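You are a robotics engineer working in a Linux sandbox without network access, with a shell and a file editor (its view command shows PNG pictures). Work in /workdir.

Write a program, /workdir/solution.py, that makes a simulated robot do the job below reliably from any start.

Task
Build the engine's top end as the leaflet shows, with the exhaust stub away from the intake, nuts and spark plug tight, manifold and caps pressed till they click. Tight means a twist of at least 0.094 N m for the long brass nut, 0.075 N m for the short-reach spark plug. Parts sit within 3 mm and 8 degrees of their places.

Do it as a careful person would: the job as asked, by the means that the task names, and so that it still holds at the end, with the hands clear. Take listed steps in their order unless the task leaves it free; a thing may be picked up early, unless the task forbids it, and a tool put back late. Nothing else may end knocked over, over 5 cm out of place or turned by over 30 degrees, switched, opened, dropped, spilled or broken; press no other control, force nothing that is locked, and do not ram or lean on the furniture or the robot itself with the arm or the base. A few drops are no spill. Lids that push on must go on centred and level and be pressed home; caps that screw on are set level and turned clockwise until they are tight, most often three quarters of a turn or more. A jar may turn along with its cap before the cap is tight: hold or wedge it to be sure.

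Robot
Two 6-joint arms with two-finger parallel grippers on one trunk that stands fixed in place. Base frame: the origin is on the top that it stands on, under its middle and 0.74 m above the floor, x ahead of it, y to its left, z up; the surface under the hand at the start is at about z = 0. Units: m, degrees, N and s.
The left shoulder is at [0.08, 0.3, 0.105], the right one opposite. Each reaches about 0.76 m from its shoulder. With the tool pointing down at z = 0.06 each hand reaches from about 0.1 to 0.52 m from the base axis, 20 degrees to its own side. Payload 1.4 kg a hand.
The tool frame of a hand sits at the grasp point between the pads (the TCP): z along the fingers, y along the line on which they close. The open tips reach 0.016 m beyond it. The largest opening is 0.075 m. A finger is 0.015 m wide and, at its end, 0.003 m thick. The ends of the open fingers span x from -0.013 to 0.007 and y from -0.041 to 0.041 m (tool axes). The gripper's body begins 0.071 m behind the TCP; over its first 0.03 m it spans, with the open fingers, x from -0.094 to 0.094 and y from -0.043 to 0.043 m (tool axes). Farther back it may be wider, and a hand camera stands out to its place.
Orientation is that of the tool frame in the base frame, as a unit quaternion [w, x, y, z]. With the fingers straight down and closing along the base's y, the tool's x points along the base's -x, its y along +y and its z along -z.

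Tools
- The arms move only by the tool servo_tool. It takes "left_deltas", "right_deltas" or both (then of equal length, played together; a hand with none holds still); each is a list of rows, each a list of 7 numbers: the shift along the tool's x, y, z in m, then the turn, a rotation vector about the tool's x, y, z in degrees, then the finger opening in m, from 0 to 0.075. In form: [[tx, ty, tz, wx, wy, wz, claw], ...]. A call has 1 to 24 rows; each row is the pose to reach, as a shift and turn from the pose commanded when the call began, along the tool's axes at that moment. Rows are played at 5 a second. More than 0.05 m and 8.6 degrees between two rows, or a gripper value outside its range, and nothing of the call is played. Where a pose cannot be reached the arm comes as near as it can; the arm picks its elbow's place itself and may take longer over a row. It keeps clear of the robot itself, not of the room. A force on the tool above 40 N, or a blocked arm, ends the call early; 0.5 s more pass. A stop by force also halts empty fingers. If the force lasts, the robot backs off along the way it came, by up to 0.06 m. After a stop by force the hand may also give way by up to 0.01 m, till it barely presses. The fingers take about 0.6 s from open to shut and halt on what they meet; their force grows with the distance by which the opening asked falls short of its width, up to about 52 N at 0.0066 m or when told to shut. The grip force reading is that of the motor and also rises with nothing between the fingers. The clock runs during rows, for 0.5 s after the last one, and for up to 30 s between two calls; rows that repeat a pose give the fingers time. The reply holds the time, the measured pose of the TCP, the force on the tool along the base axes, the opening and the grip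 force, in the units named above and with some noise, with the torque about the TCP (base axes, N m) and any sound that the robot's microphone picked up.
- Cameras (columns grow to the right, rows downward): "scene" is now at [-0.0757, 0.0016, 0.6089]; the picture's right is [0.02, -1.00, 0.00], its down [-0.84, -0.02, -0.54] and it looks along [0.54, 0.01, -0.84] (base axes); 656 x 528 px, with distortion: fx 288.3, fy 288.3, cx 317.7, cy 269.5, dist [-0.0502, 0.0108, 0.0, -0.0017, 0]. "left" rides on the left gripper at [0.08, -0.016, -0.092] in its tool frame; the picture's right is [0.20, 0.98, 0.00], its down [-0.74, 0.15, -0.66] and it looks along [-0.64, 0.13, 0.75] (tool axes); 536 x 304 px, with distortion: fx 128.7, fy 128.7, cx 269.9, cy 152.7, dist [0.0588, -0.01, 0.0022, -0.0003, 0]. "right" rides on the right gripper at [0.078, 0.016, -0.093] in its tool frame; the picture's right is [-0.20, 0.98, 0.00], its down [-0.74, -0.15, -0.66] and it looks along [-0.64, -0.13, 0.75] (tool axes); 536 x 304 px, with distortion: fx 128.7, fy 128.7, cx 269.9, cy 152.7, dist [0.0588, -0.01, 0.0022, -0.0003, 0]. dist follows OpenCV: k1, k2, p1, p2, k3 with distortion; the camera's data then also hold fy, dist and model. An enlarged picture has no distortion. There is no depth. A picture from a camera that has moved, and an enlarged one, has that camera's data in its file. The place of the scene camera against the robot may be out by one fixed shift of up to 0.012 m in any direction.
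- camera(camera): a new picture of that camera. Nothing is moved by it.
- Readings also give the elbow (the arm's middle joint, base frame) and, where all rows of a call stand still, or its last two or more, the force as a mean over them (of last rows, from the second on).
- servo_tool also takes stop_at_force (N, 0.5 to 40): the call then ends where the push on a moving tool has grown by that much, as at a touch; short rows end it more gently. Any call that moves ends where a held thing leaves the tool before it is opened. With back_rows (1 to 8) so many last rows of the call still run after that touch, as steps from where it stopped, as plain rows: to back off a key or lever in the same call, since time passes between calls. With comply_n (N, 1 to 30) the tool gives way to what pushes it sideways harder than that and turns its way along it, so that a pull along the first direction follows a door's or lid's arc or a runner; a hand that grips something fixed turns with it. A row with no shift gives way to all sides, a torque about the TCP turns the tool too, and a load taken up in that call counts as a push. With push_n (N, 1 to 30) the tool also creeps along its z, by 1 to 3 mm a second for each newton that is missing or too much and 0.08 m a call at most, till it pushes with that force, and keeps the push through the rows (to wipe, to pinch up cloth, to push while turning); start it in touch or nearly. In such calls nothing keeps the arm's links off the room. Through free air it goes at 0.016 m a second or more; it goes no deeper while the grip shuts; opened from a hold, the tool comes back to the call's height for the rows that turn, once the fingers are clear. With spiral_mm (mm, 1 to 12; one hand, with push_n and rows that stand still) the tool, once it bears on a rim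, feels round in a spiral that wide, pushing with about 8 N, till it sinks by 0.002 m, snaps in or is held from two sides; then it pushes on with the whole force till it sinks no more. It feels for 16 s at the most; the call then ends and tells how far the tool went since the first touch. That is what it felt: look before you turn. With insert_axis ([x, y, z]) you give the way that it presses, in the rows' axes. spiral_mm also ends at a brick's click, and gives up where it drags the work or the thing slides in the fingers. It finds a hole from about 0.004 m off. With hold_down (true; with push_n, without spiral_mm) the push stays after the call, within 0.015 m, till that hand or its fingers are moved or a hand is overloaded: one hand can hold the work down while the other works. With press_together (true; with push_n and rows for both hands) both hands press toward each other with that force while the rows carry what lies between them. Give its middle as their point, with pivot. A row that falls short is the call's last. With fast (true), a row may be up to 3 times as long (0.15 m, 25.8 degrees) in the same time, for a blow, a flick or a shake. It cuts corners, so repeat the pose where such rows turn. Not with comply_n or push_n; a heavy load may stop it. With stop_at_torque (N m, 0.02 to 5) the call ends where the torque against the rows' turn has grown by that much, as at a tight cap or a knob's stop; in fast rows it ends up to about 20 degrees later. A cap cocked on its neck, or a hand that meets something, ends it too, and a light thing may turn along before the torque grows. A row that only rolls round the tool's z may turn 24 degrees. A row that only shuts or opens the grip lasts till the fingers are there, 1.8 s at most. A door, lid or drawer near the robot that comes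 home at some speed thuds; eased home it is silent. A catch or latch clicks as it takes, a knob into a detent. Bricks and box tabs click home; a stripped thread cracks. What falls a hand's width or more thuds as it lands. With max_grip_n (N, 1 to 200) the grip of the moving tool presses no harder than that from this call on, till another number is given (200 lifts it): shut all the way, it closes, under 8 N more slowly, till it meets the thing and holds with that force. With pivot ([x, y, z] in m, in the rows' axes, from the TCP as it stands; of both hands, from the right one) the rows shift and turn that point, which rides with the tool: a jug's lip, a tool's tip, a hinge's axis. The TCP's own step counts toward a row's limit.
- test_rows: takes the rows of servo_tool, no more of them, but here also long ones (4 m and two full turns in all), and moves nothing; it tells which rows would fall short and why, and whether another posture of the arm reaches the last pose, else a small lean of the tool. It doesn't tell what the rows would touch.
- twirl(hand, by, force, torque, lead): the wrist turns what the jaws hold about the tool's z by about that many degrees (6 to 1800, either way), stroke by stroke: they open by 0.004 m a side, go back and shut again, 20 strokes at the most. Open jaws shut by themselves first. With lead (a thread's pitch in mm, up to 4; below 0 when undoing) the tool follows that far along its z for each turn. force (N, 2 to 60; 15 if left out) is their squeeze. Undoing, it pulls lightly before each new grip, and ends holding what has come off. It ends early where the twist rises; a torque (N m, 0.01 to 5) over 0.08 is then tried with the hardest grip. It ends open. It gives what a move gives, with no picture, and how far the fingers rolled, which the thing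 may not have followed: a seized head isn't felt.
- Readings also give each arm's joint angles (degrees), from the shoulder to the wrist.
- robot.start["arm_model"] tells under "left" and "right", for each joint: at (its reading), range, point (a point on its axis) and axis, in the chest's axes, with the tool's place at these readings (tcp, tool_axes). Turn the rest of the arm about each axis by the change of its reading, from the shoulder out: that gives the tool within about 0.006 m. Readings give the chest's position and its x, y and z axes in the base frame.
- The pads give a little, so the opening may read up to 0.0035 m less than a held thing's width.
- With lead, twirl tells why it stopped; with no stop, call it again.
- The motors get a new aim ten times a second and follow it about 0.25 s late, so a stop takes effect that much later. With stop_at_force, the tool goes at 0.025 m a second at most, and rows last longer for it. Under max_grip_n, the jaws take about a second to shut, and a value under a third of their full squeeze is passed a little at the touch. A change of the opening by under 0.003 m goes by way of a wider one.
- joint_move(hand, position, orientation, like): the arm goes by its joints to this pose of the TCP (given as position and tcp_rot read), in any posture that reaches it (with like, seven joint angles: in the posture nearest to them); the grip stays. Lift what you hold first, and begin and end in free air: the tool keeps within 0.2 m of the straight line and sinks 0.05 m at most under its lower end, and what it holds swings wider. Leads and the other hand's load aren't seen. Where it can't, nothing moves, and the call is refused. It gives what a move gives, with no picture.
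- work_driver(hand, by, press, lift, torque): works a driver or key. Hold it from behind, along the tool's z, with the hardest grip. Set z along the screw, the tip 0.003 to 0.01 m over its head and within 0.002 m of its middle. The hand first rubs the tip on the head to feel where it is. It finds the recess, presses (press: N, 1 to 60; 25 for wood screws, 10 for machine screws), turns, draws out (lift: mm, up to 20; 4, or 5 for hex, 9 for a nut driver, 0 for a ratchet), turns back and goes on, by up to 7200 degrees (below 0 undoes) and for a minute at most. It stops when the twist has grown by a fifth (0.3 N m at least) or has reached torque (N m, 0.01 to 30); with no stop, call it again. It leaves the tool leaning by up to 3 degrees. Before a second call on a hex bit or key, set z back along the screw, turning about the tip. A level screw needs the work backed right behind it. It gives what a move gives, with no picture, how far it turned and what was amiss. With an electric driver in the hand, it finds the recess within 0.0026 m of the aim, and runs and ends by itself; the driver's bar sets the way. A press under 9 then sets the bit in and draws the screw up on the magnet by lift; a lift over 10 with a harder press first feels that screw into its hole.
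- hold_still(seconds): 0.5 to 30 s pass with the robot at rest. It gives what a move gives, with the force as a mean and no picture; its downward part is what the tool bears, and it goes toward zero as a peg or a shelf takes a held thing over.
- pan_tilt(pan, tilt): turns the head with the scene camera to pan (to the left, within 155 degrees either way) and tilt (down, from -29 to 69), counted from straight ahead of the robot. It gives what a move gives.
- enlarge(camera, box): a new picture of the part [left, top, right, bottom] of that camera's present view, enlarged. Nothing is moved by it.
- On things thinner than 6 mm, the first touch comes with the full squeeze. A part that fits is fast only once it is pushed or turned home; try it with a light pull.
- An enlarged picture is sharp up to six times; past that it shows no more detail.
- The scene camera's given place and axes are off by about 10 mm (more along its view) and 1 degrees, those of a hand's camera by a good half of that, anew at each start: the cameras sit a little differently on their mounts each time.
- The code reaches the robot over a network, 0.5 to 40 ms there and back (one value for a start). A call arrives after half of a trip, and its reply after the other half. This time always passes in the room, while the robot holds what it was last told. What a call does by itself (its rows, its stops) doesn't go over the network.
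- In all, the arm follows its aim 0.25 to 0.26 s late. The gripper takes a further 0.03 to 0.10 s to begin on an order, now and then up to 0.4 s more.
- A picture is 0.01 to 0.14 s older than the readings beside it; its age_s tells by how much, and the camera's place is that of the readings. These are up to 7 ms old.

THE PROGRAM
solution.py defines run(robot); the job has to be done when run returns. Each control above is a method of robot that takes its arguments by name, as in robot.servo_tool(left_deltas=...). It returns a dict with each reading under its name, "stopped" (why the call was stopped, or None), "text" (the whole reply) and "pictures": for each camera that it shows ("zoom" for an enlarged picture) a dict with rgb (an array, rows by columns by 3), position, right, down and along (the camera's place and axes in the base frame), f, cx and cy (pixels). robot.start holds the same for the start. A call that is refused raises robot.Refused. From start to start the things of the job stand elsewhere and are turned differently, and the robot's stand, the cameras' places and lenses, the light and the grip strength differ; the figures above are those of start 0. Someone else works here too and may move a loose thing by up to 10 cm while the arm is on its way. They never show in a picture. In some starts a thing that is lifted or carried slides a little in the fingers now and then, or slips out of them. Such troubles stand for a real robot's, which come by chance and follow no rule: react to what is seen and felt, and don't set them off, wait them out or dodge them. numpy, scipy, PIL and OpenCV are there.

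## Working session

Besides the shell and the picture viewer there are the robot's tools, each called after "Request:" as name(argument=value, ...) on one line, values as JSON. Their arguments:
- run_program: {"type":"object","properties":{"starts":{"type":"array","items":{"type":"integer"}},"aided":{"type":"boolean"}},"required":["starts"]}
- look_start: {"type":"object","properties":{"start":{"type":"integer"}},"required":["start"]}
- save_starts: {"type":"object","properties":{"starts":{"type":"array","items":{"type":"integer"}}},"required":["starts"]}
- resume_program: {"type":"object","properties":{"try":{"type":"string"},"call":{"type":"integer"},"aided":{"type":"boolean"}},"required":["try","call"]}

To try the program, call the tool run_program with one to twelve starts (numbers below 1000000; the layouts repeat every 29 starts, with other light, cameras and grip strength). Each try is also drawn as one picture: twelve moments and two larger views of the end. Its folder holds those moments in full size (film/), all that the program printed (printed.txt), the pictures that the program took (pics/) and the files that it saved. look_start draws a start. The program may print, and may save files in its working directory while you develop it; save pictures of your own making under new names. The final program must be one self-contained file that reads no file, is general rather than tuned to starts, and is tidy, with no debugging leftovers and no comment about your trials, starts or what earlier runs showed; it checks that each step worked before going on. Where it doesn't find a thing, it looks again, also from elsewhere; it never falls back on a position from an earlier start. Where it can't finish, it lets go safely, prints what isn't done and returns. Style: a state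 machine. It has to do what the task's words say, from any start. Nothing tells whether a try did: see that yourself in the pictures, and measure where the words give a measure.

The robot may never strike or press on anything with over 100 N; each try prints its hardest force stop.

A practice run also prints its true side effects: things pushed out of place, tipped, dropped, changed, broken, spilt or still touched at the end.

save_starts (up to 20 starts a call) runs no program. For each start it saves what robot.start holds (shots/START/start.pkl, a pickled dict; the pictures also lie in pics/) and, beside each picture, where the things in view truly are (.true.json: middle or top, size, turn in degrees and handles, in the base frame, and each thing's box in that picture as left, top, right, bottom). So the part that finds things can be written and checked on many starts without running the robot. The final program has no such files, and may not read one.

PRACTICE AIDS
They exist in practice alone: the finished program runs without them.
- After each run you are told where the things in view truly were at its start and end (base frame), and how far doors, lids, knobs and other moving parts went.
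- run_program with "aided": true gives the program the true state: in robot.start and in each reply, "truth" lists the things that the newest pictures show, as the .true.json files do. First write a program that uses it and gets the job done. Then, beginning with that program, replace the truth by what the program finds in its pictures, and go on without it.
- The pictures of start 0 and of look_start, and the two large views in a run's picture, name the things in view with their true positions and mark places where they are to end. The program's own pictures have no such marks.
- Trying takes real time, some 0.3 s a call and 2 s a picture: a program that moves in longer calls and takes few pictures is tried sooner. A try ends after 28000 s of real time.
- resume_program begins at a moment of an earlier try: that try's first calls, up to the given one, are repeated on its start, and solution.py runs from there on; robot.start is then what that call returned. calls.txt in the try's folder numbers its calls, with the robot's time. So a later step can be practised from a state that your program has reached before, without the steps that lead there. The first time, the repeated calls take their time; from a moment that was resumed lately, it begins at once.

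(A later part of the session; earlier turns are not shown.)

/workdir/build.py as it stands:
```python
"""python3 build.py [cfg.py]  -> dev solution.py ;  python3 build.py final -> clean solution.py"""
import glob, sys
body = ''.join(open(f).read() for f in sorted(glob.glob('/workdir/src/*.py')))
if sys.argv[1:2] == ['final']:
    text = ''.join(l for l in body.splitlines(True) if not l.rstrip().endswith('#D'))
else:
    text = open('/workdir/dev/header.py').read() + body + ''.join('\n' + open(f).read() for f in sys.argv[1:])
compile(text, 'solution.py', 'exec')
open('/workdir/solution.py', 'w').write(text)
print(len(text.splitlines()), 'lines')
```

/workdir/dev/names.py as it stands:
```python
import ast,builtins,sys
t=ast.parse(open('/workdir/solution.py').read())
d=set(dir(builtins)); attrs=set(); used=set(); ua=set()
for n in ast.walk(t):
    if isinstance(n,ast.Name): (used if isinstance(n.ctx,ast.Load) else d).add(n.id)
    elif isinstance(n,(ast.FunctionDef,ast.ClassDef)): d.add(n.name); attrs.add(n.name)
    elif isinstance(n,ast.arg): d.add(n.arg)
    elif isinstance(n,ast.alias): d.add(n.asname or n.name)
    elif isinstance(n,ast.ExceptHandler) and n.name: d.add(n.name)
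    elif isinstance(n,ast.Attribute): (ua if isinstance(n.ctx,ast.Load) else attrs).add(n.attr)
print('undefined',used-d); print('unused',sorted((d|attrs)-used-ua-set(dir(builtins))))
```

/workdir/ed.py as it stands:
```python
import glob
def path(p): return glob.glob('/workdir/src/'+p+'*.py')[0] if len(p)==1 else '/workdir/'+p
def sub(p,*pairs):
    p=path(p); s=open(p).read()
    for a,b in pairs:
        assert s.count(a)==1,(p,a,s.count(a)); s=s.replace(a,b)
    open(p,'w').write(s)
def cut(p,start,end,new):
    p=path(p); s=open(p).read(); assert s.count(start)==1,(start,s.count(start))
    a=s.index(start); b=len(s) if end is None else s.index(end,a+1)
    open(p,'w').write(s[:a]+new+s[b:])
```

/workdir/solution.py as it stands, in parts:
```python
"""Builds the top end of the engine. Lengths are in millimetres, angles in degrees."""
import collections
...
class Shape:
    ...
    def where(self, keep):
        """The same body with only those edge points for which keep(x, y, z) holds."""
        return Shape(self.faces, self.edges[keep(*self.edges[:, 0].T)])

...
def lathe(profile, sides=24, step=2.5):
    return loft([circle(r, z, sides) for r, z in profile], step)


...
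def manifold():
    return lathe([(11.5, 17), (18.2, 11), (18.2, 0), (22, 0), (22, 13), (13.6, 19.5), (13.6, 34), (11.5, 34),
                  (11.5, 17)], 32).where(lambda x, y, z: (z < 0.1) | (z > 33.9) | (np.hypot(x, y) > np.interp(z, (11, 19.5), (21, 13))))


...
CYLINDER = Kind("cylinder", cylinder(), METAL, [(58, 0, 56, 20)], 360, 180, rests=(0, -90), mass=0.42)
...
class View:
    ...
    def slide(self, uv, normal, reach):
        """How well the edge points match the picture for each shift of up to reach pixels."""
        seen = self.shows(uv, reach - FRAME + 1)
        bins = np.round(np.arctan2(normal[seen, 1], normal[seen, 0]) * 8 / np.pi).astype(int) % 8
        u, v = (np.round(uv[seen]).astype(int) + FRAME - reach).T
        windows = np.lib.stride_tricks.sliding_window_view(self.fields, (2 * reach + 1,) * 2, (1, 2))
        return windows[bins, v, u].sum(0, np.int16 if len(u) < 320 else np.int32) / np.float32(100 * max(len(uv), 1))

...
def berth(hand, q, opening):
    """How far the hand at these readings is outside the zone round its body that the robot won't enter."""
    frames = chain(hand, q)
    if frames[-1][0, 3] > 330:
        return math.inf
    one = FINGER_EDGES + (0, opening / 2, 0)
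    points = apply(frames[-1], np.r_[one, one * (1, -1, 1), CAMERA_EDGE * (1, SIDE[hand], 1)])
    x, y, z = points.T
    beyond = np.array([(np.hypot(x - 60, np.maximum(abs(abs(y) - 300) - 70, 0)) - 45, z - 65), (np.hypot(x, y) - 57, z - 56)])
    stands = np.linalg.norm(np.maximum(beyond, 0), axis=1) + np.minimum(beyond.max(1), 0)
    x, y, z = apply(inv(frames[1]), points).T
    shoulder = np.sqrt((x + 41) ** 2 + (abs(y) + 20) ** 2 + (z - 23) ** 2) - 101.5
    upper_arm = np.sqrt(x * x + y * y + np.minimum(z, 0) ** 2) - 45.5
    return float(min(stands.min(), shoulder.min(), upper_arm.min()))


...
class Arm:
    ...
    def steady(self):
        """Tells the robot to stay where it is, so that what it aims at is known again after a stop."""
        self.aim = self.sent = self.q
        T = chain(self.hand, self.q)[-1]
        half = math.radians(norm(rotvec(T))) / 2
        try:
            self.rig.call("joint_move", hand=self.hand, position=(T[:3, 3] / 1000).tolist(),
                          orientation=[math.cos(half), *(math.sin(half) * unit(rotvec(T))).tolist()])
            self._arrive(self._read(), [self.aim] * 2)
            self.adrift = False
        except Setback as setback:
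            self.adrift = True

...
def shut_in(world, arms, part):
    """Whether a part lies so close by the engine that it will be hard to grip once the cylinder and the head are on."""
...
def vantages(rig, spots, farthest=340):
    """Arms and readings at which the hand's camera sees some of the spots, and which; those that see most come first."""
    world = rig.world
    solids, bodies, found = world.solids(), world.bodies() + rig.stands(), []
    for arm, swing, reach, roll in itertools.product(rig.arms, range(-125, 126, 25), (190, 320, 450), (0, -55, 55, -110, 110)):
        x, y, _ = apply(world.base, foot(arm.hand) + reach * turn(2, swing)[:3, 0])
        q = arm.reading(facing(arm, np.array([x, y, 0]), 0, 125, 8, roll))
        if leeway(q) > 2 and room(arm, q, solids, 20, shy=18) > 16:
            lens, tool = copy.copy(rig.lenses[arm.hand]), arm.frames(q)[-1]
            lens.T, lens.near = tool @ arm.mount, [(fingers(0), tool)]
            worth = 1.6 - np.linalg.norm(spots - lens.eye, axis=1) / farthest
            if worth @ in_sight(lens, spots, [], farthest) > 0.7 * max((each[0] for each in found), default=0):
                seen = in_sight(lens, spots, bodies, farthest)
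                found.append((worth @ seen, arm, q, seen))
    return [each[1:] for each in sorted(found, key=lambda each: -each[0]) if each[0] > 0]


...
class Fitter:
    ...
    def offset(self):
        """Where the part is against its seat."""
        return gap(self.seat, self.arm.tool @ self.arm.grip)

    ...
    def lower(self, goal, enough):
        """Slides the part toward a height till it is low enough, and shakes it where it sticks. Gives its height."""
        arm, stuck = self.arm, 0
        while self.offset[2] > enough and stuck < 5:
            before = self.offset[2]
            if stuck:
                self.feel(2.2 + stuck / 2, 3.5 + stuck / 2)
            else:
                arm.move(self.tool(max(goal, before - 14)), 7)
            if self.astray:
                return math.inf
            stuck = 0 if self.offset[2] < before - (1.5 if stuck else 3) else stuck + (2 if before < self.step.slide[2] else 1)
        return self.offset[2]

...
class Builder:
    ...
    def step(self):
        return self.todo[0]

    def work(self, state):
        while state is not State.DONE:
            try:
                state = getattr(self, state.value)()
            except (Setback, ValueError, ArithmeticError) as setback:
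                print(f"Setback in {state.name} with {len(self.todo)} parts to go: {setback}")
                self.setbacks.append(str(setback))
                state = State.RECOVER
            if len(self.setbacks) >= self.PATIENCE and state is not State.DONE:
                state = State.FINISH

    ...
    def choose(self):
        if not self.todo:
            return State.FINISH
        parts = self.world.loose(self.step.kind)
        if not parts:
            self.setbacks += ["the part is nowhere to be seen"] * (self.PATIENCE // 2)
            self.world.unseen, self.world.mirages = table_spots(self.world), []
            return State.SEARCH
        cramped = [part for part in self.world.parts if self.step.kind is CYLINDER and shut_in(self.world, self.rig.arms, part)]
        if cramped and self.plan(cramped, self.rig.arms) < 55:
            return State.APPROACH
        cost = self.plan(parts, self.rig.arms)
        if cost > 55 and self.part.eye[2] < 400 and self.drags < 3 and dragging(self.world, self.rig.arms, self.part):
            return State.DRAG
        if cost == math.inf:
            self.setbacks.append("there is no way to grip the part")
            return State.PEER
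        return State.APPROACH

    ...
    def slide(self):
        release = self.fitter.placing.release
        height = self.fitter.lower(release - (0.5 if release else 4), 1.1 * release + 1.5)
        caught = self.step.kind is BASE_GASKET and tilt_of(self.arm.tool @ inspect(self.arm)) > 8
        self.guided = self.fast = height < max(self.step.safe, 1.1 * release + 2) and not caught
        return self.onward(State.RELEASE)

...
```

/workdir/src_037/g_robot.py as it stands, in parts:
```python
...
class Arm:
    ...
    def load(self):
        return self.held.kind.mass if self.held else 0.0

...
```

```bash
cd /workdir && cat > tmp/e37.py <<'EOF'
from ed import *
sub('b',("""    return lathe([(11.5, 17), (18.2, 11), (18.2, 0), (22, 0), (22, 13), (13.6, 19.5), (13.6, 34), (11.5, 34),
                  (11.5, 17)], 32).where(lambda x, y, z: (z < 0.1) | (z > 33.9) | (np.hypot(x, y) > np.interp(z, (11, 19.5), (21, 13))))""",
"""    body = lathe([(11.5, 17), (18.2, 11), (18.2, 0), (22, 0), (22, 13), (13.6, 19.5), (13.6, 34), (11.5, 34),
                  (11.5, 17)], 32)
    return body.where(lambda x, y, z: (z < 0.1) | (z > 33.9) | (np.hypot(x, y) > np.interp(z, (11, 19.5), (21, 13))))"""))
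sub('d',("""    beyond = np.array([(np.hypot(x - 60, np.maximum(abs(abs(y) - 300) - 70, 0)) - 45, z - 65), (np.hypot(x, y) - 57, z - 56)])""",
"""    beyond = np.array([(np.hypot(x - 60, np.maximum(abs(abs(y) - 300) - 70, 0)) - 45, z - 65),
                       (np.hypot(x, y) - 57, z - 56)])"""))
sub('i',("""    for arm, swing, reach, roll in itertools.product(rig.arms, range(-125, 126, 25), (190, 320, 450), (0, -55, 55, -110, 110)):""",
"""    postures = itertools.product(rig.arms, range(-125, 126, 25), (190, 320, 450), (0, -55, 55, -110, 110))
    for arm, swing, reach, roll in postures:"""))
sub('j',("""            stuck = 0 if self.offset[2] < before - (1.5 if stuck else 3) else stuck + (2 if before < self.step.slide[2] else 1)""",
"""            sank = self.offset[2] < before - (1.5 if stuck else 3)
            stuck = 0 if sank else stuck + (2 if before < self.step.slide[2] else 1)"""))
sub('k',("""        cramped = [part for part in self.world.parts if self.step.kind is CYLINDER and shut_in(self.world, self.rig.arms, part)]""",
"""        cramped = [part for part in self.world.parts
                   if self.step.kind is CYLINDER and shut_in(self.world, self.rig.arms, part)]"""),
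("except (Setback, ValueError, ArithmeticError) as setback:","except Exception as setback:"),
("""            except Setback as setback:
                print("While stopping:", setback)""","""            except Exception as setback:
                print("While stopping:", setback)"""),
("""    def work(self, state):
""","""    def work(self, state):
        \"\"\"Runs the states. Whatever fails leads to recovery, and too many setbacks with one part to a safe stop.\"\"\"
"""))
sub('a',('''"""Builds the top end of the engine. Lengths are in millimetres, angles in degrees."""''',
'''"""Builds the top end of the engine, part by part in the leaflet's order.

The parts are found by fitting their outlines to the pictures, and every picture of the engine corrects the model of
the arms. The state machine, Builder, is at the end of the file. Lengths are in millimetres, angles in degrees.
"""'''))
EOF
PYTHONPATH=. python3 tmp/e37.py; python3 build.py final && python3 dev/names.py | head -1; python3 -c "import solution"; awk 'length>125' solution.py | wc -l; grep -n "#D" src/*.py | grep -vE "^\S+\s+(note|mark\w*|snapshot|called)\(" ; cat dev/header.py | head -70; cat dev/full.py
```

```text
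2740 lines
undefined set()
0
src/f_seeing.py:52:    if kind is CYLINDER:  #D
src/g_robot.py:41:        view.number = DEV.n  #D
src/h_planning.py:190:                    self.why = f"spare {spare} shallow {shallow} slide {slide} lift {lift:.1f} bite {depth:.1f} tips {tips:.1f}"  #D
import os
os.environ['OMP_NUM_THREADS'] = '1'; os.environ['OPENBLAS_NUM_THREADS'] = '1'
import pickle, time, re, traceback, io
import numpy as np, cv2
class DEV:
    n = 0; t = 0.0; marks = 0; cpu = time.process_time(); wall = time.time(); truth = None
    m = re.search(r'start(\d+)', os.getcwd()); start = int(m.group(1)) if m else -1
    out = None; limit = 1500
def _fmt(a):
    if isinstance(a, np.ndarray) or isinstance(a, (list, tuple)) and len(a) and isinstance(a[0], (float, np.floating)):
        return '[' + ' '.join('%.1f' % x if abs(x) >= 10 else '%.2f' % x for x in np.ravel(a)) + ']'
    return '%.2f' % a if isinstance(a, (float, np.floating)) else str(a)
def note(*a, file='notes.txt'):
    line = '%d %.0fs ' % (DEV.n, DEV.t) + ' '.join(map(_fmt, a))
    if DEV.out: return DEV.out(line)
    with open(file, 'a') as f: f.write(line + '\n')
KNOWN = ('time', 'left_', 'right_', 'chest', 'head', 'left joints allow', 'right joints allow')
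def called(name, args, r):
    DEV.n += 1; DEV.marks = 0; DEV.t = r.get('time', DEV.t)
    if r.get('pictures'): DEV.truth = r.get('truth')
    h = 'left' if 'left_deltas' in args else 'right'
    if 'time' in r:
        extra = [l for l in r['text'].split('\n') if not l.startswith(KNOWN + ('heard',))]
        keys = {k: v for k, v in r.items() if not k.startswith(KNOWN + ('text', 'pictures', 'truth')) and v and k != 'stops so far' and not k.startswith('stopped in')}
        note(name, h, len(args.get(h + '_deltas', [])), {k: v for k, v in args.items() if 'deltas' not in k}, 1000 * np.array(r[h + '_position']), 'F', np.array(r[h + '_contact_force']),
             'M', np.array(r[h + '_ft_torque']), 'w', 1000 * r[h + '_grip_width'], r[h + '_grasp_force'], 'wall %d cpu %d' % (time.time() - DEV.wall, time.process_time() - DEV.cpu), file='log.txt')
        if keys: note('!!', keys)
def mark(view, points, tag=''):
    if DEV.out: return
    k = 2
    if getattr(view, '_im', None) is None:
        view._im = cv2.resize(view.rgb[:, :, ::-1], None, fx=k, fy=k, interpolation=cv2.INTER_CUBIC); view._k = 0
    col = [(0, 255, 0), (0, 0, 255), (255, 0, 255), (255, 255, 0)][view._k % 4]; view._k += 1
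    for u, v in (view.project(points) + 0.5) * k - 0.5:
        if 0 <= u < k * view.width - 1 and 0 <= v < k * view.height - 1: view._im[int(v):int(v) + 2, int(u):int(u) + 2] = col
    cv2.putText(view._im, str(view.number), (4, 22), 0, 0.8, (255, 255, 255), 2)
    os.makedirs('/workdir/marks/' + os.path.basename(os.getcwd()), exist_ok=True)
    cv2.imwrite('/workdir/marks/%s/%04d.jpg' % (os.path.basename(os.getcwd()), view.number), view._im, [1, 90])
TRUE = {'dowel': 'hollow', 'nut': 'long', 'washer': 'thick', 'base gasket': 'green', 'head gasket': 'copper', 'cylinder': 'finned', 'head': 'cylinder', 'suppressor cap': 'orange', 'reed valve': 'reed', 'spark plug': 'short', 'manifold': 'intake', 'red cap': 'red'}
def mark_part(views, kind, T):
    ts = [(apply(DEV.world.base, 1000 * np.array(t['centre'])) - apply(T, kind.middle), t) for t in DEV.truth or [] if t['name'].startswith(TRUE[kind.name])]
    if ts:
        d, t = min(ts, key=lambda e: norm(e[0])); note('   truth-est', d, 'z', 1000 * np.array(t['foot_top_z']), 'tilt', t['tilt'], 'yaw', t['yaw'])
    for view in views: mark(view, apply(T, outline(kind.shape, T, view.eye, [b for b in view.near if b[0] is not kind.shape], most=260)[0]))
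def _names():
    g = globals(); d = {k: v for k, v in g.items() if isinstance(v, (Kind, Shape)) or isinstance(v, type) and v.__module__ == Kind.__module__}
    d.update({'step%d' % i: s for i, s in enumerate(STEPS)}); return d
def snapshot(builder, state):
    DEV.world = builder.world
    if time.time() - DEV.wall > DEV.limit or os.path.exists('/workdir/STOP'): raise TimeoutError('dev limit')
    note('==', state.name, builder.todo[0].kind.name if builder.todo else '')
    ids = {id(v): k for k, v in _names().items()}; ids[id(builder.rig.robot)] = 'robot'
    class P(pickle.Pickler):
        def persistent_id(self, o): return 'none' if isinstance(o, np.ndarray) and o.nbytes > 400000 else ids.get(id(o))
    d = '/workdir/marks/' + os.path.basename(os.getcwd()); os.makedirs(d, exist_ok=True)
    with open('%s/%04d_%s.pkl' % (d, DEV.n, state.name), 'wb') as f: P(f).dump((builder, state.name, DEV.n))
def restore(robot, run, n, state=''):
    import glob
    names = _names(); names['robot'] = robot; names['none'] = None
    class U(pickle.Unpickler):
        def persistent_load(self, k): return names[k]
    builder, state, DEV.n = U(open(sorted(glob.glob('/workdir/marks/%s/%04d_%s*.pkl' % (run, n, state)), key=os.path.getmtime)[0], 'rb')).load()
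    return builder, State[state]
def run(robot):
    b = Builder(robot); DEV.limit = 4800
    try:
        b.work(State.WAKE)
    except Exception: note(traceback.format_exc()); print(traceback.format_exc()[-200:])
```

```bash
cd /workdir && sed -n 50,56p src/f_seeing.py; sed -n 183,193p src/h_planning.py; grep -n "why" solution.py; cp -r src src_038; cp solution.py solution_038.txt
```

```text
        return total

    if kind is CYLINDER:  #D
        note("stub", evidence(T), evidence(T @ turn(2, 180)), yaw_of(T))  #D
    return T @ turn(2, 180) if kind is CYLINDER and evidence(T @ turn(2, 180)) > evidence(T) + bias else T


                       distances(walls, apply(tool, toes(self.width))).min() + 1.5)
            if opening <= 75 and depth > min(2.0, 0.45 * thickness - 1.3) and cost + crowding(tips) < self.whole_cost:
                cost, tries = cost + crowding(min(tips, self._room(tool, opening, floors, walls))), tries - 1
                if cost < self.whole_cost:
                    under = [floor_under(floors, apply(tool, toes(opening)), margin) for margin in (-3, 3)]
                    self.whole_cost, self.tool, self.opening, self.snug = cost, tool, opening, tips < 2.5
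                    self.grounded = lift > shallow - 1.5 and (np.ptp(under) < 1 or thickness < 2)
                    self.why = f"spare {spare} shallow {shallow} slide {slide} lift {lift:.1f} bite {depth:.1f} tips {tips:.1f}"  #D


def leans(kind, hold):
```

Request:
run_program(starts=[290,291,292,294,295,298,303,306])

```text
start 290: the program ran to its end; ended at 1389 s after 789 calls; force stops 0; side effects: none; picture: runs/038_start290/film.png
truly, at the start (base frame, m): hollow dowel middle [0.487, -0.166, 0.01], turned 64.0 degrees; hollow dowel middle [0.28, -0.385, 0.019], turned -111.0 degrees; green base gasket middle [0.269, 0.19, 0.018], turned -86.0 degrees; finned cylinder middle [0.425, 0.123, 0.028], turned 174.0 degrees; copper head gasket middle [0.258, 0.29, 0.018], turned -90.0 degrees; cylinder head middle [0.393, 0.413, 0.012], turned -84.0 degrees; thick head washer middle [0.333, 0.321, 0.014], turned -89.0 degrees; thick head washer middle [0.344, 0.258, 0.019], turned -90.0 degrees; thick head washer middle [0.345, 0.211, 0.019], turned -90.0 degrees; thick head washer middle [0.329, 0.158, 0.011], turned -91.0 degrees; reed valve middle [0.305, -0.263, 0.027], turned 134.0 degrees; long brass nut middle [0.428, -0.113, 0.009], turned -100.0 degrees; long brass nut middle [0.352, -0.438, 0.009], turned -122.0 degrees; long brass nut middle [0.521, -0.385, 0.009], turned -32.0 degrees; long brass nut middle [0.357, -0.056, 0.017], turned 15.0 degrees; short-reach spark plug middle [0.446, -0.077, 0.034], turned 176.0 degrees
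truly, at the end (base frame, m): finned cylinder middle [0.31, 0.013, 0.113], turned -90.0 degrees; copper head gasket middle [0.309, 0.005, 0.142], turned -90.0 degrees; cylinder head middle [0.31, 0.005, 0.154], turned 90.0 degrees; thick head washer middle [0.29, -0.021, 0.168], turned 113.0 degrees; thick head washer middle [0.33, -0.021, 0.168], turned -114.0 degrees; thick head washer middle [0.29, 0.031, 0.168], turned -31.0 degrees; thick head washer middle [0.33, 0.031, 0.168], turned -115.0 degrees; long brass nut middle [0.33, 0.031, 0.178], turned -129.0 degrees; long brass nut middle [0.33, -0.021, 0.178], turned -62.0 degrees; long brass nut middle [0.29, 0.031, 0.178], turned 12.0 degrees; long brass nut middle [0.29, -0.021, 0.178], turned -100.0 degrees; short-reach spark plug middle [0.31, 0.005, 0.188], turned 130.0 degrees; orange suppressor cap middle [0.31, 0.005, 0.206], turned -68.0 degrees; intake manifold middle [0.31, -0.077, 0.091], turned -152.0 degrees; red dust cap middle [0.31, -0.077, 0.106], turned 113.0 degrees; sprocket drum middle [0.39, 0.61, 0.024], turned -90.0 degrees
All parts are fitted.

start 291: the program ran to its end; ended at 1459 s after 835 calls; force stops 0; side effects: none; picture: runs/038_start291/film.png
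truly, at the start (base frame, m): hollow dowel middle [0.097, -0.169, 0.01], turned -7.0 degrees; hollow dowel middle [0.155, -0.052, 0.01], turned 164.0 degrees; green base gasket middle [0.207, 0.28, 0.018], turned -90.0 degrees; finned cylinder middle [0.374, -0.008, 0.028], turned 57.0 degrees; copper head gasket middle [0.236, 0.379, 0.017], turned -98.0 degrees; cylinder head middle [0.388, 0.195, 0.012], turned 138.0 degrees; thick head washer middle [0.295, 0.407, 0.019], turned -90.0 degrees; thick head washer middle [0.295, 0.359, 0.019], turned -90.0 degrees; thick head washer middle [0.295, 0.311, 0.019], turned -90.0 degrees; thick head washer middle [0.264, 0.302, 0.011], turned -85.0 degrees; reed valve middle [0.4, -0.125, 0.018], turned -4.0 degrees; long brass nut middle [0.285, -0.358, 0.009], turned -129.0 degrees; long brass nut middle [0.074, -0.029, 0.009], turned -171.0 degrees; long brass nut middle [0.211, -0.177, 0.018], turned -31.0 degrees; long brass nut middle [0.28, -0.138, 0.018], turned 103.0 degrees; short-reach spark plug middle [0.223, -0.121, 0.043], turned 155.0 degrees
truly, at the end (base frame, m): green base gasket middle [0.26, 0.106, 0.085], turned -91.0 degrees; finned cylinder middle [0.26, 0.113, 0.113], turned -90.0 degrees; copper head gasket middle [0.26, 0.106, 0.142], turned -90.0 degrees; cylinder head middle [0.26, 0.105, 0.154], turned 89.0 degrees; thick head washer middle [0.28, 0.079, 0.168], turned 116.0 degrees; thick head washer middle [0.24, 0.131, 0.168], turned 131.0 degrees; thick head washer middle [0.28, 0.131, 0.168], turned 151.0 degrees; long brass nut middle [0.28, 0.079, 0.178], turned -46.0 degrees; long brass nut middle [0.24, 0.079, 0.178], turned 80.0 degrees; long brass nut middle [0.24,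 0.131, 0.178], turned 22.0 degrees; long brass nut middle [0.28, 0.131, 0.178], turned 157.0 degrees; short-reach spark plug middle [0.26, 0.105, 0.188], turned 162.0 degrees; orange suppressor cap middle [0.26, 0.105, 0.206], turned -52.0 degrees; intake manifold middle [0.26, 0.023, 0.091], turned -28.0 degrees; red dust cap middle [0.26, 0.023, 0.106], turned -7.0 degrees; grinding paste tin middle [0.62, -0.3, 0.025], turned -78.0 degrees
Setback in APPROACH with 14 parts to go: the part isn't where it was seen
All parts are fitted.

start 292: the program ran to its end; ended at 1554 s after 881 calls; force stops 1, the hardest at 40 N; side effects: none; picture: runs/038_start292/film.png
truly, at the start (base frame, m): hollow dowel middle [0.363, 0.007, 0.01], turned 9.0 degrees; hollow dowel middle [0.408, 0.037, 0.01], turned -56.0 degrees; green base gasket middle [0.219, 0.285, 0.018], turned -96.0 degrees; finned cylinder middle [0.406, 0.289, 0.028], turned 43.0 degrees; copper head gasket middle [0.235, 0.387, 0.018], turned -94.0 degrees; cylinder head middle [0.397, 0.118, 0.012], turned 7.0 degrees; thick head washer middle [0.295, 0.407, 0.019], turned -90.0 degrees; thick head washer middle [0.295, 0.359, 0.019], turned -90.0 degrees; thick head washer middle [0.295, 0.311, 0.019], turned -90.0 degrees; thick head washer middle [0.283, 0.264, 0.014], turned -88.0 degrees; reed valve middle [0.098, 0.099, 0.018], turned 89.0 degrees; long brass nut middle [0.23, -0.194, 0.018], turned -145.0 degrees; long brass nut middle [0.118, -0.197, 0.009], turned -84.0 degrees; long brass nut middle [0.31, -0.146, 0.018], turned 55.0 degrees; long brass nut middle [0.185, -0.036, 0.009], turned 138.0 degrees; short-reach spark plug middle [0.206, -0.103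, 0.043], turned 54.0 degrees
truly, at the end (base frame, m): hollow dowel middle [0.28, 0.079, 0.089], turned 58.0 degrees; hollow dowel middle [0.24, 0.131, 0.089], turned -37.0 degrees; finned cylinder middle [0.261, 0.112, 0.113], turned -90.0 degrees; copper head gasket middle [0.26, 0.106, 0.142], turned 90.0 degrees; cylinder head middle [0.26, 0.106, 0.154], turned -90.0 degrees; thick head washer middle [0.28, 0.131, 0.168], turned 153.0 degrees; thick head washer middle [0.28, 0.079, 0.168], turned 141.0 degrees; thick head washer middle [0.241, 0.131, 0.168], turned 153.0 degrees; thick head washer middle [0.24, 0.079, 0.168], turned 154.0 degrees; long brass nut middle [0.24, 0.131, 0.178], turned -96.0 degrees; long brass nut middle [0.24, 0.079, 0.178], turned 22.0 degrees; long brass nut middle [0.28, 0.131, 0.178], turned 7.0 degrees; long brass nut middle [0.28, 0.079, 0.178], turned 145.0 degrees; short-reach spark plug middle [0.26, 0.106, 0.188], turned 104.0 degrees; orange suppressor cap middle [0.26, 0.106, 0.206], turned 174.0 degrees; intake manifold middle [0.26, 0.023, 0.091], turned 79.0 degrees
Setback in APPROACH with 18 parts to go: the part isn't where it was seen
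Setback in TAKE with 10 parts to go: stopped in row 1 (left hand): the force on the tool passed its limit at 40 N (the readings are from after the stop); the commanded pose is now the measured one
Setback in TAKE with 10 parts to go: the fingers missed the part
All parts are fitted.

start 294: the program ran to its end; ended at 1566 s after 827 calls; force stops 0; side effects: none; picture: runs/038_start294/film.png
truly, at the start (base frame, m): hollow dowel middle [0.359, 0.063, 0.01], turned -73.0 degrees; green base gasket middle [0.207, 0.18, 0.018], turned -90.0 degrees; finned cylinder middle [-0.018, 0.126, 0.028], turned -169.0 degrees; copper head gasket middle [0.231, 0.287, 0.018], turned -94.0 degrees; cylinder head middle [0.368, 0.365, 0.012], turned 53.0 degrees; thick head washer middle [0.295, 0.307, 0.019], turned -90.0 degrees; thick head washer middle [0.295, 0.259, 0.019], turned -90.0 degrees; thick head washer middle [0.295, 0.211, 0.019], turned -90.0 degrees; thick head washer middle [0.281, 0.165, 0.011], turned -88.0 degrees; reed valve middle [0.034, -0.131, 0.011], turned -34.0 degrees; long brass nut middle [0.209, -0.169, 0.007], turned -175.0 degrees; long brass nut middle [0.386, -0.012, 0.009], turned 28.0 degrees; long brass nut middle [0.309, -0.151, 0.009], turned -49.0 degrees; long brass nut middle [0.194, -0.226, 0.018], turned -35.0 degrees; short-reach spark plug middle [0.13, 0.098, 0.034], turned 106.0 degrees; orange suppressor cap middle [0.386, -0.066, 0.022], turned 124.0 degrees
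truly, at the end (base frame, m): hollow dowel middle [0.28, -0.021, 0.089], turned -108.0 degrees; finned cylinder middle [0.26, 0.012, 0.113], turned -90.0 degrees; cylinder head middle [0.26, 0.005, 0.154], turned -91.0 degrees; thick head washer middle [0.241, 0.031, 0.168], turned 122.0 degrees; thick head washer middle [0.281, 0.031, 0.168], turned -61.0 degrees; thick head washer middle [0.24, -0.021, 0.168], turned -128.0 degrees; long brass nut middle [0.24, -0.021, 0.178], turned -150.0 degrees; long brass nut middle [0.24, 0.031, 0.178], turned -2.0 degrees; long brass nut middle [0.28, -0.021, 0.178], turned -68.0 degrees; long brass nut middle [0.28, 0.031, 0.178], turned 0.0 degrees; short-reach spark plug middle [0.26, 0.005, 0.188], turned 79.0 degrees; orange suppressor cap middle [0.26, 0.005, 0.206], turned 140.0 degrees; intake manifold middle [0.26, -0.077, 0.091], turned -142.0 degrees; red dust cap middle [0.26, -0.077, 0.105], turned 49.0 degrees; top end leaflet middle [0.566, 0.059, 0.133], turned -91.0 degrees; gasket set carton middle [0.625, 0.42, 0.055], turned -94.0 degrees
Setback in DRAG with 18 parts to go: a pose is out of reach
Setback in DRAG with 18 parts to go: a pose is out of reach
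Setback in ENTER with 6 parts to go: servo_tool was refused: row 1 steps farther than a row can; nothing moved
All parts are fitted.

start 295: the program ran to its end; ended at 1540 s after 876 calls; force stops 0; side effects: none; picture: runs/038_start295/film.png
truly, at the start (base frame, m): hollow dowel middle [0.064, -0.069, 0.01], turned 32.0 degrees; hollow dowel middle [0.41, 0.155, 0.01], turned 163.0 degrees; green base gasket middle [0.257, 0.28, 0.018], turned -90.0 degrees; finned cylinder middle [0.429, 0.274, 0.028], turned -180.0 degrees; copper head gasket middle [0.258, 0.39, 0.018], turned -90.0 degrees; cylinder head middle [0.419, 0.474, 0.012], turned -84.0 degrees; thick head washer middle [0.333, 0.415, 0.011], turned -88.0 degrees; thick head washer middle [0.31, 0.352, 0.011], turned -89.0 degrees; thick head washer middle [0.329, 0.294, 0.011], turned -94.0 degrees; thick head washer middle [0.331, 0.25, 0.011], turned -90.0 degrees; reed valve middle [0.482, 0.004, 0.018], turned -22.0 degrees; long brass nut middle [0.426, 0.077, 0.009], turned 52.0 degrees; long brass nut middle [0.229, -0.366, 0.009], turned 86.0 degrees; long brass nut middle [0.199, 0.04, 0.009], turned 40.0 degrees; long brass nut middle [0.092, -0.141, 0.009], turned -131.0 degrees; short-reach spark plug middle [0.257, -0.125, 0.043], turned 58.0 degrees
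truly, at the end (base frame, m): hollow dowel middle [0.29, 0.131, 0.089], turned -138.0 degrees; green base gasket middle [0.31, 0.106, 0.085], turned -90.0 degrees; finned cylinder middle [0.31, 0.113, 0.113], turned -90.0 degrees; copper head gasket middle [0.31, 0.105, 0.142], turned 89.0 degrees; cylinder head middle [0.31, 0.105, 0.154], turned 90.0 degrees; thick head washer middle [0.29, 0.08, 0.168], turned -134.0 degrees; thick head washer middle [0.331, 0.079, 0.168], turned -160.0 degrees; thick head washer middle [0.291, 0.131, 0.168], turned -53.0 degrees; thick head washer middle [0.33, 0.131, 0.168], turned -123.0 degrees; reed valve middle [0.31, 0.023, 0.078], turned -89.0 degrees; long brass nut middle [0.29, 0.131, 0.178], turned 96.0 degrees; long brass nut middle [0.29, 0.079, 0.178], turned -172.0 degrees; long brass nut middle [0.33, 0.079, 0.178], turned 32.0 degrees; long brass nut middle [0.33, 0.131, 0.178], turned -79.0 degrees; short-reach spark plug middle [0.31, 0.105, 0.188], turned 98.0 degrees; orange suppressor cap middle [0.31, 0.105, 0.206], turned -126.0 degrees
Setback in SCREW with 5 parts to go: stopped in row 8 (left hand): the held thing left the tool; the commanded pose is now the measured one
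All parts are fitted.

start 298: the program ran to its end; ended at 722 s after 375 calls; force stops 0; side effects: none; picture: runs/038_start298/film.png
truly, at the start (base frame, m): hollow dowel middle [0.498, -0.169, 0.01], turned 168.0 degrees; hollow dowel middle [0.294, -0.332, 0.019], turned -117.0 degrees; green base gasket middle [0.257, 0.137, 0.018], turned -92.0 degrees; finned cylinder middle [0.44, 0.123, 0.028], turned 163.0 degrees; copper head gasket middle [0.258, 0.24, 0.018], turned -90.0 degrees; cylinder head middle [0.09, 0.13, 0.012], turned -120.0 degrees; thick head washer middle [0.331, 0.268, 0.011], turned -86.0 degrees; thick head washer middle [0.33, 0.198, 0.011], turned -84.0 degrees; thick head washer middle [0.311, 0.15, 0.011], turned -87.0 degrees; thick head washer middle [0.345, 0.113, 0.019], turned -90.0 degrees; reed valve middle [0.268, -0.486, 0.018], turned -77.0 degrees; long brass nut middle [0.408, -0.064, 0.009], turned 30.0 degrees; long brass nut middle [0.629, -0.369, 0.009], turned 75.0 degrees; long brass nut middle [0.449, -0.307, 0.009], turned 19.0 degrees; long brass nut middle [0.22, -0.16, 0.009], turned 141.0 degrees; short-reach spark plug middle [0.488, -0.341, 0.034], turned -173.0 degrees
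truly, at the end (base frame, m): hollow dowel middle [0.29, -0.019, 0.089], turned -129.0 degrees; hollow dowel middle [0.33, -0.071, 0.089], turned -142.0 degrees; green base gasket middle [0.309, -0.046, 0.085], turned -90.0 degrees; finned cylinder middle [0.212, 0.047, 0.035], turned -81.0 degrees; copper head gasket middle [0.258, 0.24, 0.018], turned -90.0 degrees; cylinder head middle [0.09, 0.13, 0.012], turned -120.0 degrees; thick head washer middle [0.331, 0.268, 0.011], turned -86.0 degrees; thick head washer middle [0.33, 0.198, 0.011], turned -84.0 degrees; thick head washer middle [0.311, 0.15, 0.011], turned -87.0 degrees; thick head washer middle [0.345, 0.113, 0.019], turned -90.0 degrees; reed valve middle [0.268, -0.486, 0.018], turned -77.0 degrees; long brass nut middle [0.408, -0.064, 0.009], turned 30.0 degrees; long brass nut middle [0.629, -0.369, 0.009], turned 75.0 degrees; long brass nut middle [0.449, -0.307, 0.009], turned 19.0 degrees; long brass nut middle [0.22, -0.16, 0.009], turned 141.0 degrees; short-reach spark plug middle [0.488, -0.341, 0.034], turned -173.0 degrees
Setback in SET_DOWN with 16 parts to go: servo_tool was refused: row 1 steps farther than a row can; nothing moved
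Setback in APPROACH with 16 parts to go: the part isn't where it was seen
Not fitted: cylinder, head gasket, head, washer, washer, washer, washer, nut, nut, nut, nut, spark plug, suppressor cap, reed valve, manifold, red cap
In the way: servo_tool was refused: row 1 steps farther than a row can; nothing moved; the part isn't where it was seen; the part is nowhere to be seen

start 303: the program ran to its end; ended at 1545 s after 882 calls; force stops 1, the hardest at 40 N; side effects: none; picture: runs/038_start303/film.png
truly, at the start (base frame, m): hollow dowel middle [0.296, -0.328, 0.019], turned 82.0 degrees; hollow dowel middle [0.143, -0.092, 0.01], turned -159.0 degrees; green base gasket middle [0.257, 0.13, 0.018], turned -90.0 degrees; finned cylinder middle [0.468, 0.312, 0.028], turned -24.0 degrees; copper head gasket middle [0.259, 0.238, 0.018], turned -87.0 degrees; cylinder head middle [0.42, 0.084, 0.012], turned -151.0 degrees; thick head washer middle [0.332, 0.256, 0.011], turned -84.0 degrees; thick head washer middle [0.313, 0.148, 0.011], turned -93.0 degrees; thick head washer middle [0.345, 0.161, 0.019], turned -90.0 degrees; thick head washer middle [0.345, 0.113, 0.019], turned -90.0 degrees; reed valve middle [0.439, -0.197, 0.018], turned -154.0 degrees; long brass nut middle [0.194, -0.116, 0.009], turned -153.0 degrees; long brass nut middle [0.363, -0.321, 0.018], turned 12.0 degrees; long brass nut middle [0.31, -0.47, 0.009], turned -174.0 degrees; short-reach spark plug middle [0.204, -0.047, 0.034], turned 177.0 degrees; orange suppressor cap middle [0.158, -0.227, 0.022], turned 26.0 degrees
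truly, at the end (base frame, m): green base gasket middle [0.31, -0.045, 0.085], turned -90.0 degrees; finned cylinder middle [0.311, -0.037, 0.113], turned -90.0 degrees; copper head gasket middle [0.31, -0.044, 0.142], turned -90.0 degrees; cylinder head middle [0.31, -0.044, 0.154], turned -90.0 degrees; thick head washer middle [0.29, -0.071, 0.168], turned -129.0 degrees; thick head washer middle [0.33, -0.018, 0.168], turned -114.0 degrees; thick head washer middle [0.29, -0.019, 0.168], turned -48.0 degrees; thick head washer middle [0.331, -0.071, 0.168], turned -64.0 degrees; long brass nut middle [0.29, -0.071, 0.178], turned -120.0 degrees; long brass nut middle [0.33, -0.019, 0.178], turned 169.0 degrees; long brass nut middle [0.29, -0.019, 0.178], turned 66.0 degrees; long brass nut middle [0.33, -0.071, 0.178], turned -127.0 degrees; short-reach spark plug middle [0.31, -0.044, 0.188], turned 131.0 degrees; orange suppressor cap middle [0.31, -0.044, 0.206], turned 102.0 degrees; intake manifold middle [0.31, -0.127, 0.091], turned 21.0 degrees; red dust cap middle [0.31, -0.127, 0.105], turned -96.0 degrees
Setback in APPROACH with 14 parts to go: the part isn't where it was seen
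Setback in SCREW with 5 parts to go: stopped in row 16 (right hand): the arm was blocked (hand on something outside); the commanded pose is now the measured one
Setback in CHECK with 5 parts to go: stopped in row 3 (right hand): the force on the tool passed its limit at 40 N (the readings are from after the stop); the commanded pose is now the measured one
Setback in APPROACH with 3 parts to go: the part isn't where it was seen
All parts are fitted.

start 306: the program ran to its end; ended at 1889 s after 970 calls; force stops 0; side effects: none; picture: runs/038_start306/film.png
truly, at the start (base frame, m): hollow dowel middle [0.125, -0.436, 0.01], turned 116.0 degrees; hollow dowel middle [0.475, -0.11, 0.01], turned 11.0 degrees; green base gasket middle [0.266, 0.141, 0.018], turned -88.0 degrees; finned cylinder middle [0.457, -0.015, 0.028], turned 109.0 degrees; copper head gasket middle [0.258, 0.24, 0.018], turned -90.0 degrees; cylinder head middle [0.435, 0.124, 0.012], turned -149.0 degrees; thick head washer middle [0.345, 0.257, 0.019], turned -90.0 degrees; thick head washer middle [0.332, 0.195, 0.011], turned -94.0 degrees; thick head washer middle [0.345, 0.161, 0.019], turned -90.0 degrees; thick head washer middle [0.345, 0.113, 0.019], turned -90.0 degrees; reed valve middle [0.113, -0.175, 0.018], turned -137.0 degrees; long brass nut middle [0.38, -0.177, 0.007], turned -151.0 degrees; long brass nut middle [0.187, -0.055, 0.009], turned -160.0 degrees; long brass nut middle [0.19, -0.111, 0.009], turned 20.0 degrees; long brass nut middle [0.264, -0.271, 0.018], turned -133.0 degrees; short-reach spark plug middle [0.303, 0.058, 0.012], turned 119.0 degrees
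truly, at the end (base frame, m): finned cylinder middle [0.31, -0.037, 0.113], turned -90.0 degrees; copper head gasket middle [0.31, -0.045, 0.142], turned -90.0 degrees; cylinder head middle [0.31, -0.045, 0.154], turned 90.0 degrees; thick head washer middle [0.33, -0.019, 0.168], turned -60.0 degrees; thick head washer middle [0.29, -0.071, 0.168], turned -127.0 degrees; thick head washer middle [0.291, -0.019, 0.168], turned -44.0 degrees; thick head washer middle [0.33, -0.071, 0.168], turned -58.0 degrees; long brass nut middle [0.29, -0.071, 0.178], turned -39.0 degrees; long brass nut middle [0.33, -0.071, 0.178], turned -178.0 degrees; long brass nut middle [0.29, -0.019, 0.178], turned -5.0 degrees; long brass nut middle [0.33, -0.019, 0.178], turned -68.0 degrees; short-reach spark plug middle [0.31, -0.045, 0.188], turned 136.0 degrees; orange suppressor cap middle [0.31, -0.045, 0.206], turned -84.0 degrees; intake manifold middle [0.31, -0.127, 0.091], turned -46.0 degrees; red dust cap middle [0.31, -0.127, 0.105], turned 47.0 degrees; sprocket drum middle [0.39, 0.56, 0.024], turned -90.0 degrees
Setback in SCREW with 9 parts to go: stopped in row 9 (right hand): the held thing left the tool; the commanded pose is now the measured one
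Setback in APPROACH with 5 parts to go: the part isn't where it was seen
All parts are fitted.
```

```bash
cd /workdir; grep -c "steps farther" runs/03[3-7]*/notes.txt | grep -v ":0"; awk '$2>195 && $2<345' runs/038_start298/calls.txt | tr '\n' ';' | sed 's/ s / /g;s/servo_tool/S/g;s/enlarge/E/g' | cut -c1-2500; echo; python3 - <<'EOF'
import json,glob
for f in sorted(glob.glob('/workdir/runs/038_start298/pics/*.json'))[70:135]:
    d=json.load(open(f)); print(f[-14:-10].strip('/'),[round(1000*x) for x in d['position']],round(d.get('f',d.get('fx',0))),end='; ')
print(d.keys())
EOF
sed -n '/^def staging/,/^class Placing/p' src/h_planning.py | head -5; grep -n "^def \|^class \|    def " src/h_planning.py
```

```text
140 200.0 S;141 201.3 S;142 203.5 S;143 203.5 E;144 204.8 S;145 205.8 S;146 206.5 S;147 208.2 S;148 209.5 S;149 210.2 S;150 214.1 S;151 214.1 E;152 214.1 E;153 217.1 S;154 217.1 E;155 217.2 E;156 217.2 E;157 218.4 S;158 219.1 S;159 220.4 S;160 221.6 S;161 222.7 S;162 223.8 S;163 224.9 S;164 226.0 S;165 226.9 S;166 227.6 S;167 233.0 S;168 233.0 E;169 233.0 E;170 233.0 E;171 234.9 S;172 236.9 S;173 237.0 E;174 237.0 E;175 237.0 E;176 242.5 S;177 247.7 S;178 247.7 E;179 254.2 S;180 255.8 S;181 255.8 E;182 258.0 S;183 258.7 S;184 259.4 S;185 260.5 S;186 261.6 S;187 262.8 S;188 263.9 S;189 269.7 S;190 275.0 S;191 276.1 S;192 276.1 E;193 276.9 S;194 277.6 S;195 278.3 S;196 280.6 S;197 281.4 joint_move;198 282.9 S;199 288.7 S;200 290.4 S;201 290.4 E;202 292.9 S;203 292.9 E;204 297.8 S;205 297.8 E;206 297.8 E;207 297.8 E;208 297.9 E;209 297.9 E;210 297.9 E;211 297.9 E;212 298.0 E;213 298.0 E;214 298.0 E;215 298.0 E;216 298.0 E;217 308.0 S;218 308.0 E;219 308.0 E;220 308.0 E;221 316.1 S;222 320.3 S;223 320.3 E;224 320.3 E;225 320.3 E;226 330.0 S;227 334.2 S;228 334.2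 E;229 334.3 E;230 334.3 E;231 334.4 E;232 334.4 E;

202 [313, 187, 82] 266; 206 [405, 106, 206] 262; 218 [168, -19, 230] 227; 229 [172, -103, 153] 265; 231 [172, -103, 162] 267; 233 [-86, 0, 600] 997; 234 [-86, 0, 600] 1026; 235 [-86, 0, 600] 1023; 236 [-86, 0, 600] 979; 237 [-86, 0, 600] 1005; 238 [-86, 0, 600] 1034; 239 [-86, 0, 600] 1030; 240 [-86, 0, 600] 988; 241 [-86, 0, 600] 997; 242 [-86, 0, 600] 1026; 243 [-86, 0, 600] 1022; 244 [-86, 0, 600] 979; 247 [-64, -476, 221] 309; 248 [-64, -476, 221] 312; 249 [-64, -476, 221] 307; 252 [-29, 456, 218] 311; 253 [-29, 456, 218] 314; 254 [-29, 456, 218] 307; 258 [302, -508, 217] 313; 259 [302, -508, 217] 307; 260 [302, -508, 217] 316; 261 [302, -508, 217] 316; 262 [302, -508, 217] 308; 266 [464, -41, 233] 312; 267 [465, -42, 233] 318; 268 [465, -42, 233] 312; 271 [434, 558, 216] 313; 274 [508, 389, 211] 308; 277 [206, -230, 215] 318; 278 [206, -231, 215] 311; 282 [484, 50, 221] 310; 285 [286, -478, 214] 312; 289 [224, 227, 218] 318; 292 [495, -384, 218] 318; 296 [424, 239, 220] 311; 297 [424, 239, 220] 309; 298 [424, 239, 220] 314; 299 [424, 239, 220] 319; 300 [424, 239, 220] 309; 303 [405, -242, 229] 309; 304 [405, -242, 229] 313; 305 [405, -242, 229] 316; 306 [405, -242, 229] 317; 307 [405, -242, 229] 309; 308 [405, -242, 229] 310; 311 [80, 62, 235] 311; 312 [81, 62, 235] 308; 313 [81, 62, 235] 312; 315 [203, -378, 214] 310; 316 [203, -378, 214] 315; 317 [203, -378, 214] 318; 318 [203, -378, 214] 312; 319 [203, -378, 214] 315; 323 [234, 364, 219] 310; 324 [234, 364, 219] 314; 325 [234, 364, 219] 318; 326 [234, 364, 219] 308; 329 [375, -130, 203] 313; 330 [375, -130, 203] 318; 331 [375, -130, 203] 317; dict_keys(['position', 'right', 'down', 'along', 'f', 'cx', 'cy', 'age_s'])
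8:def balls(arm, frames):
18:def room(arm, q, solids, opening, carried=None, shy=0.0):
35:def raised(arm, q, height):
48:def route(arm, goal, at_a_pinch):
59:    def spare(q):
64:    def clear(a, b, enough):
81:def strain(q):
88:def crowding(clearance):
95:def bite(points):
101:def grasp_pose(hold, azimuth, lean):
113:class Grasp:
116:    def __init__(self, arm, kind, T, hold, azimuth, lean, skew=0.0):
136:    def over(self, margin):
142:    def at_hand(self):
146:    def fitted(self, solids):
158:    def _room(self, tool, opening, floors, walls):
165:    def _vary(self, floors, walls):
193:def leans(kind, hold):
199:def grasps(arms, kind, T, skew=0.0):
213:class Placing:
219:    def __init__(self, arm, step, grip, width, solids):
220:        def free(seat, height):
224:        def swing(seat, way):
251:def second_grip(arm, step, height, solids):
260:def shut_in(world, arms, part):
273:def hemmed_in(world, part):
280:def dragging(world, arms, part):
312:class Planner:
316:    def __init__(self, world, arms, step, part, failed):
323:    def placing_cost(self, grasp):
325:        def cost(azimuth):
336:    def options(self, T, skews=(0,)):
343:    def direct(self, options, best=Plan()):
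355:    def stages(self, away=320):
363:    def rest(self, grasp):
373:    def plan(self, T):
384:    def staged(self, T, options, spots, best):
```

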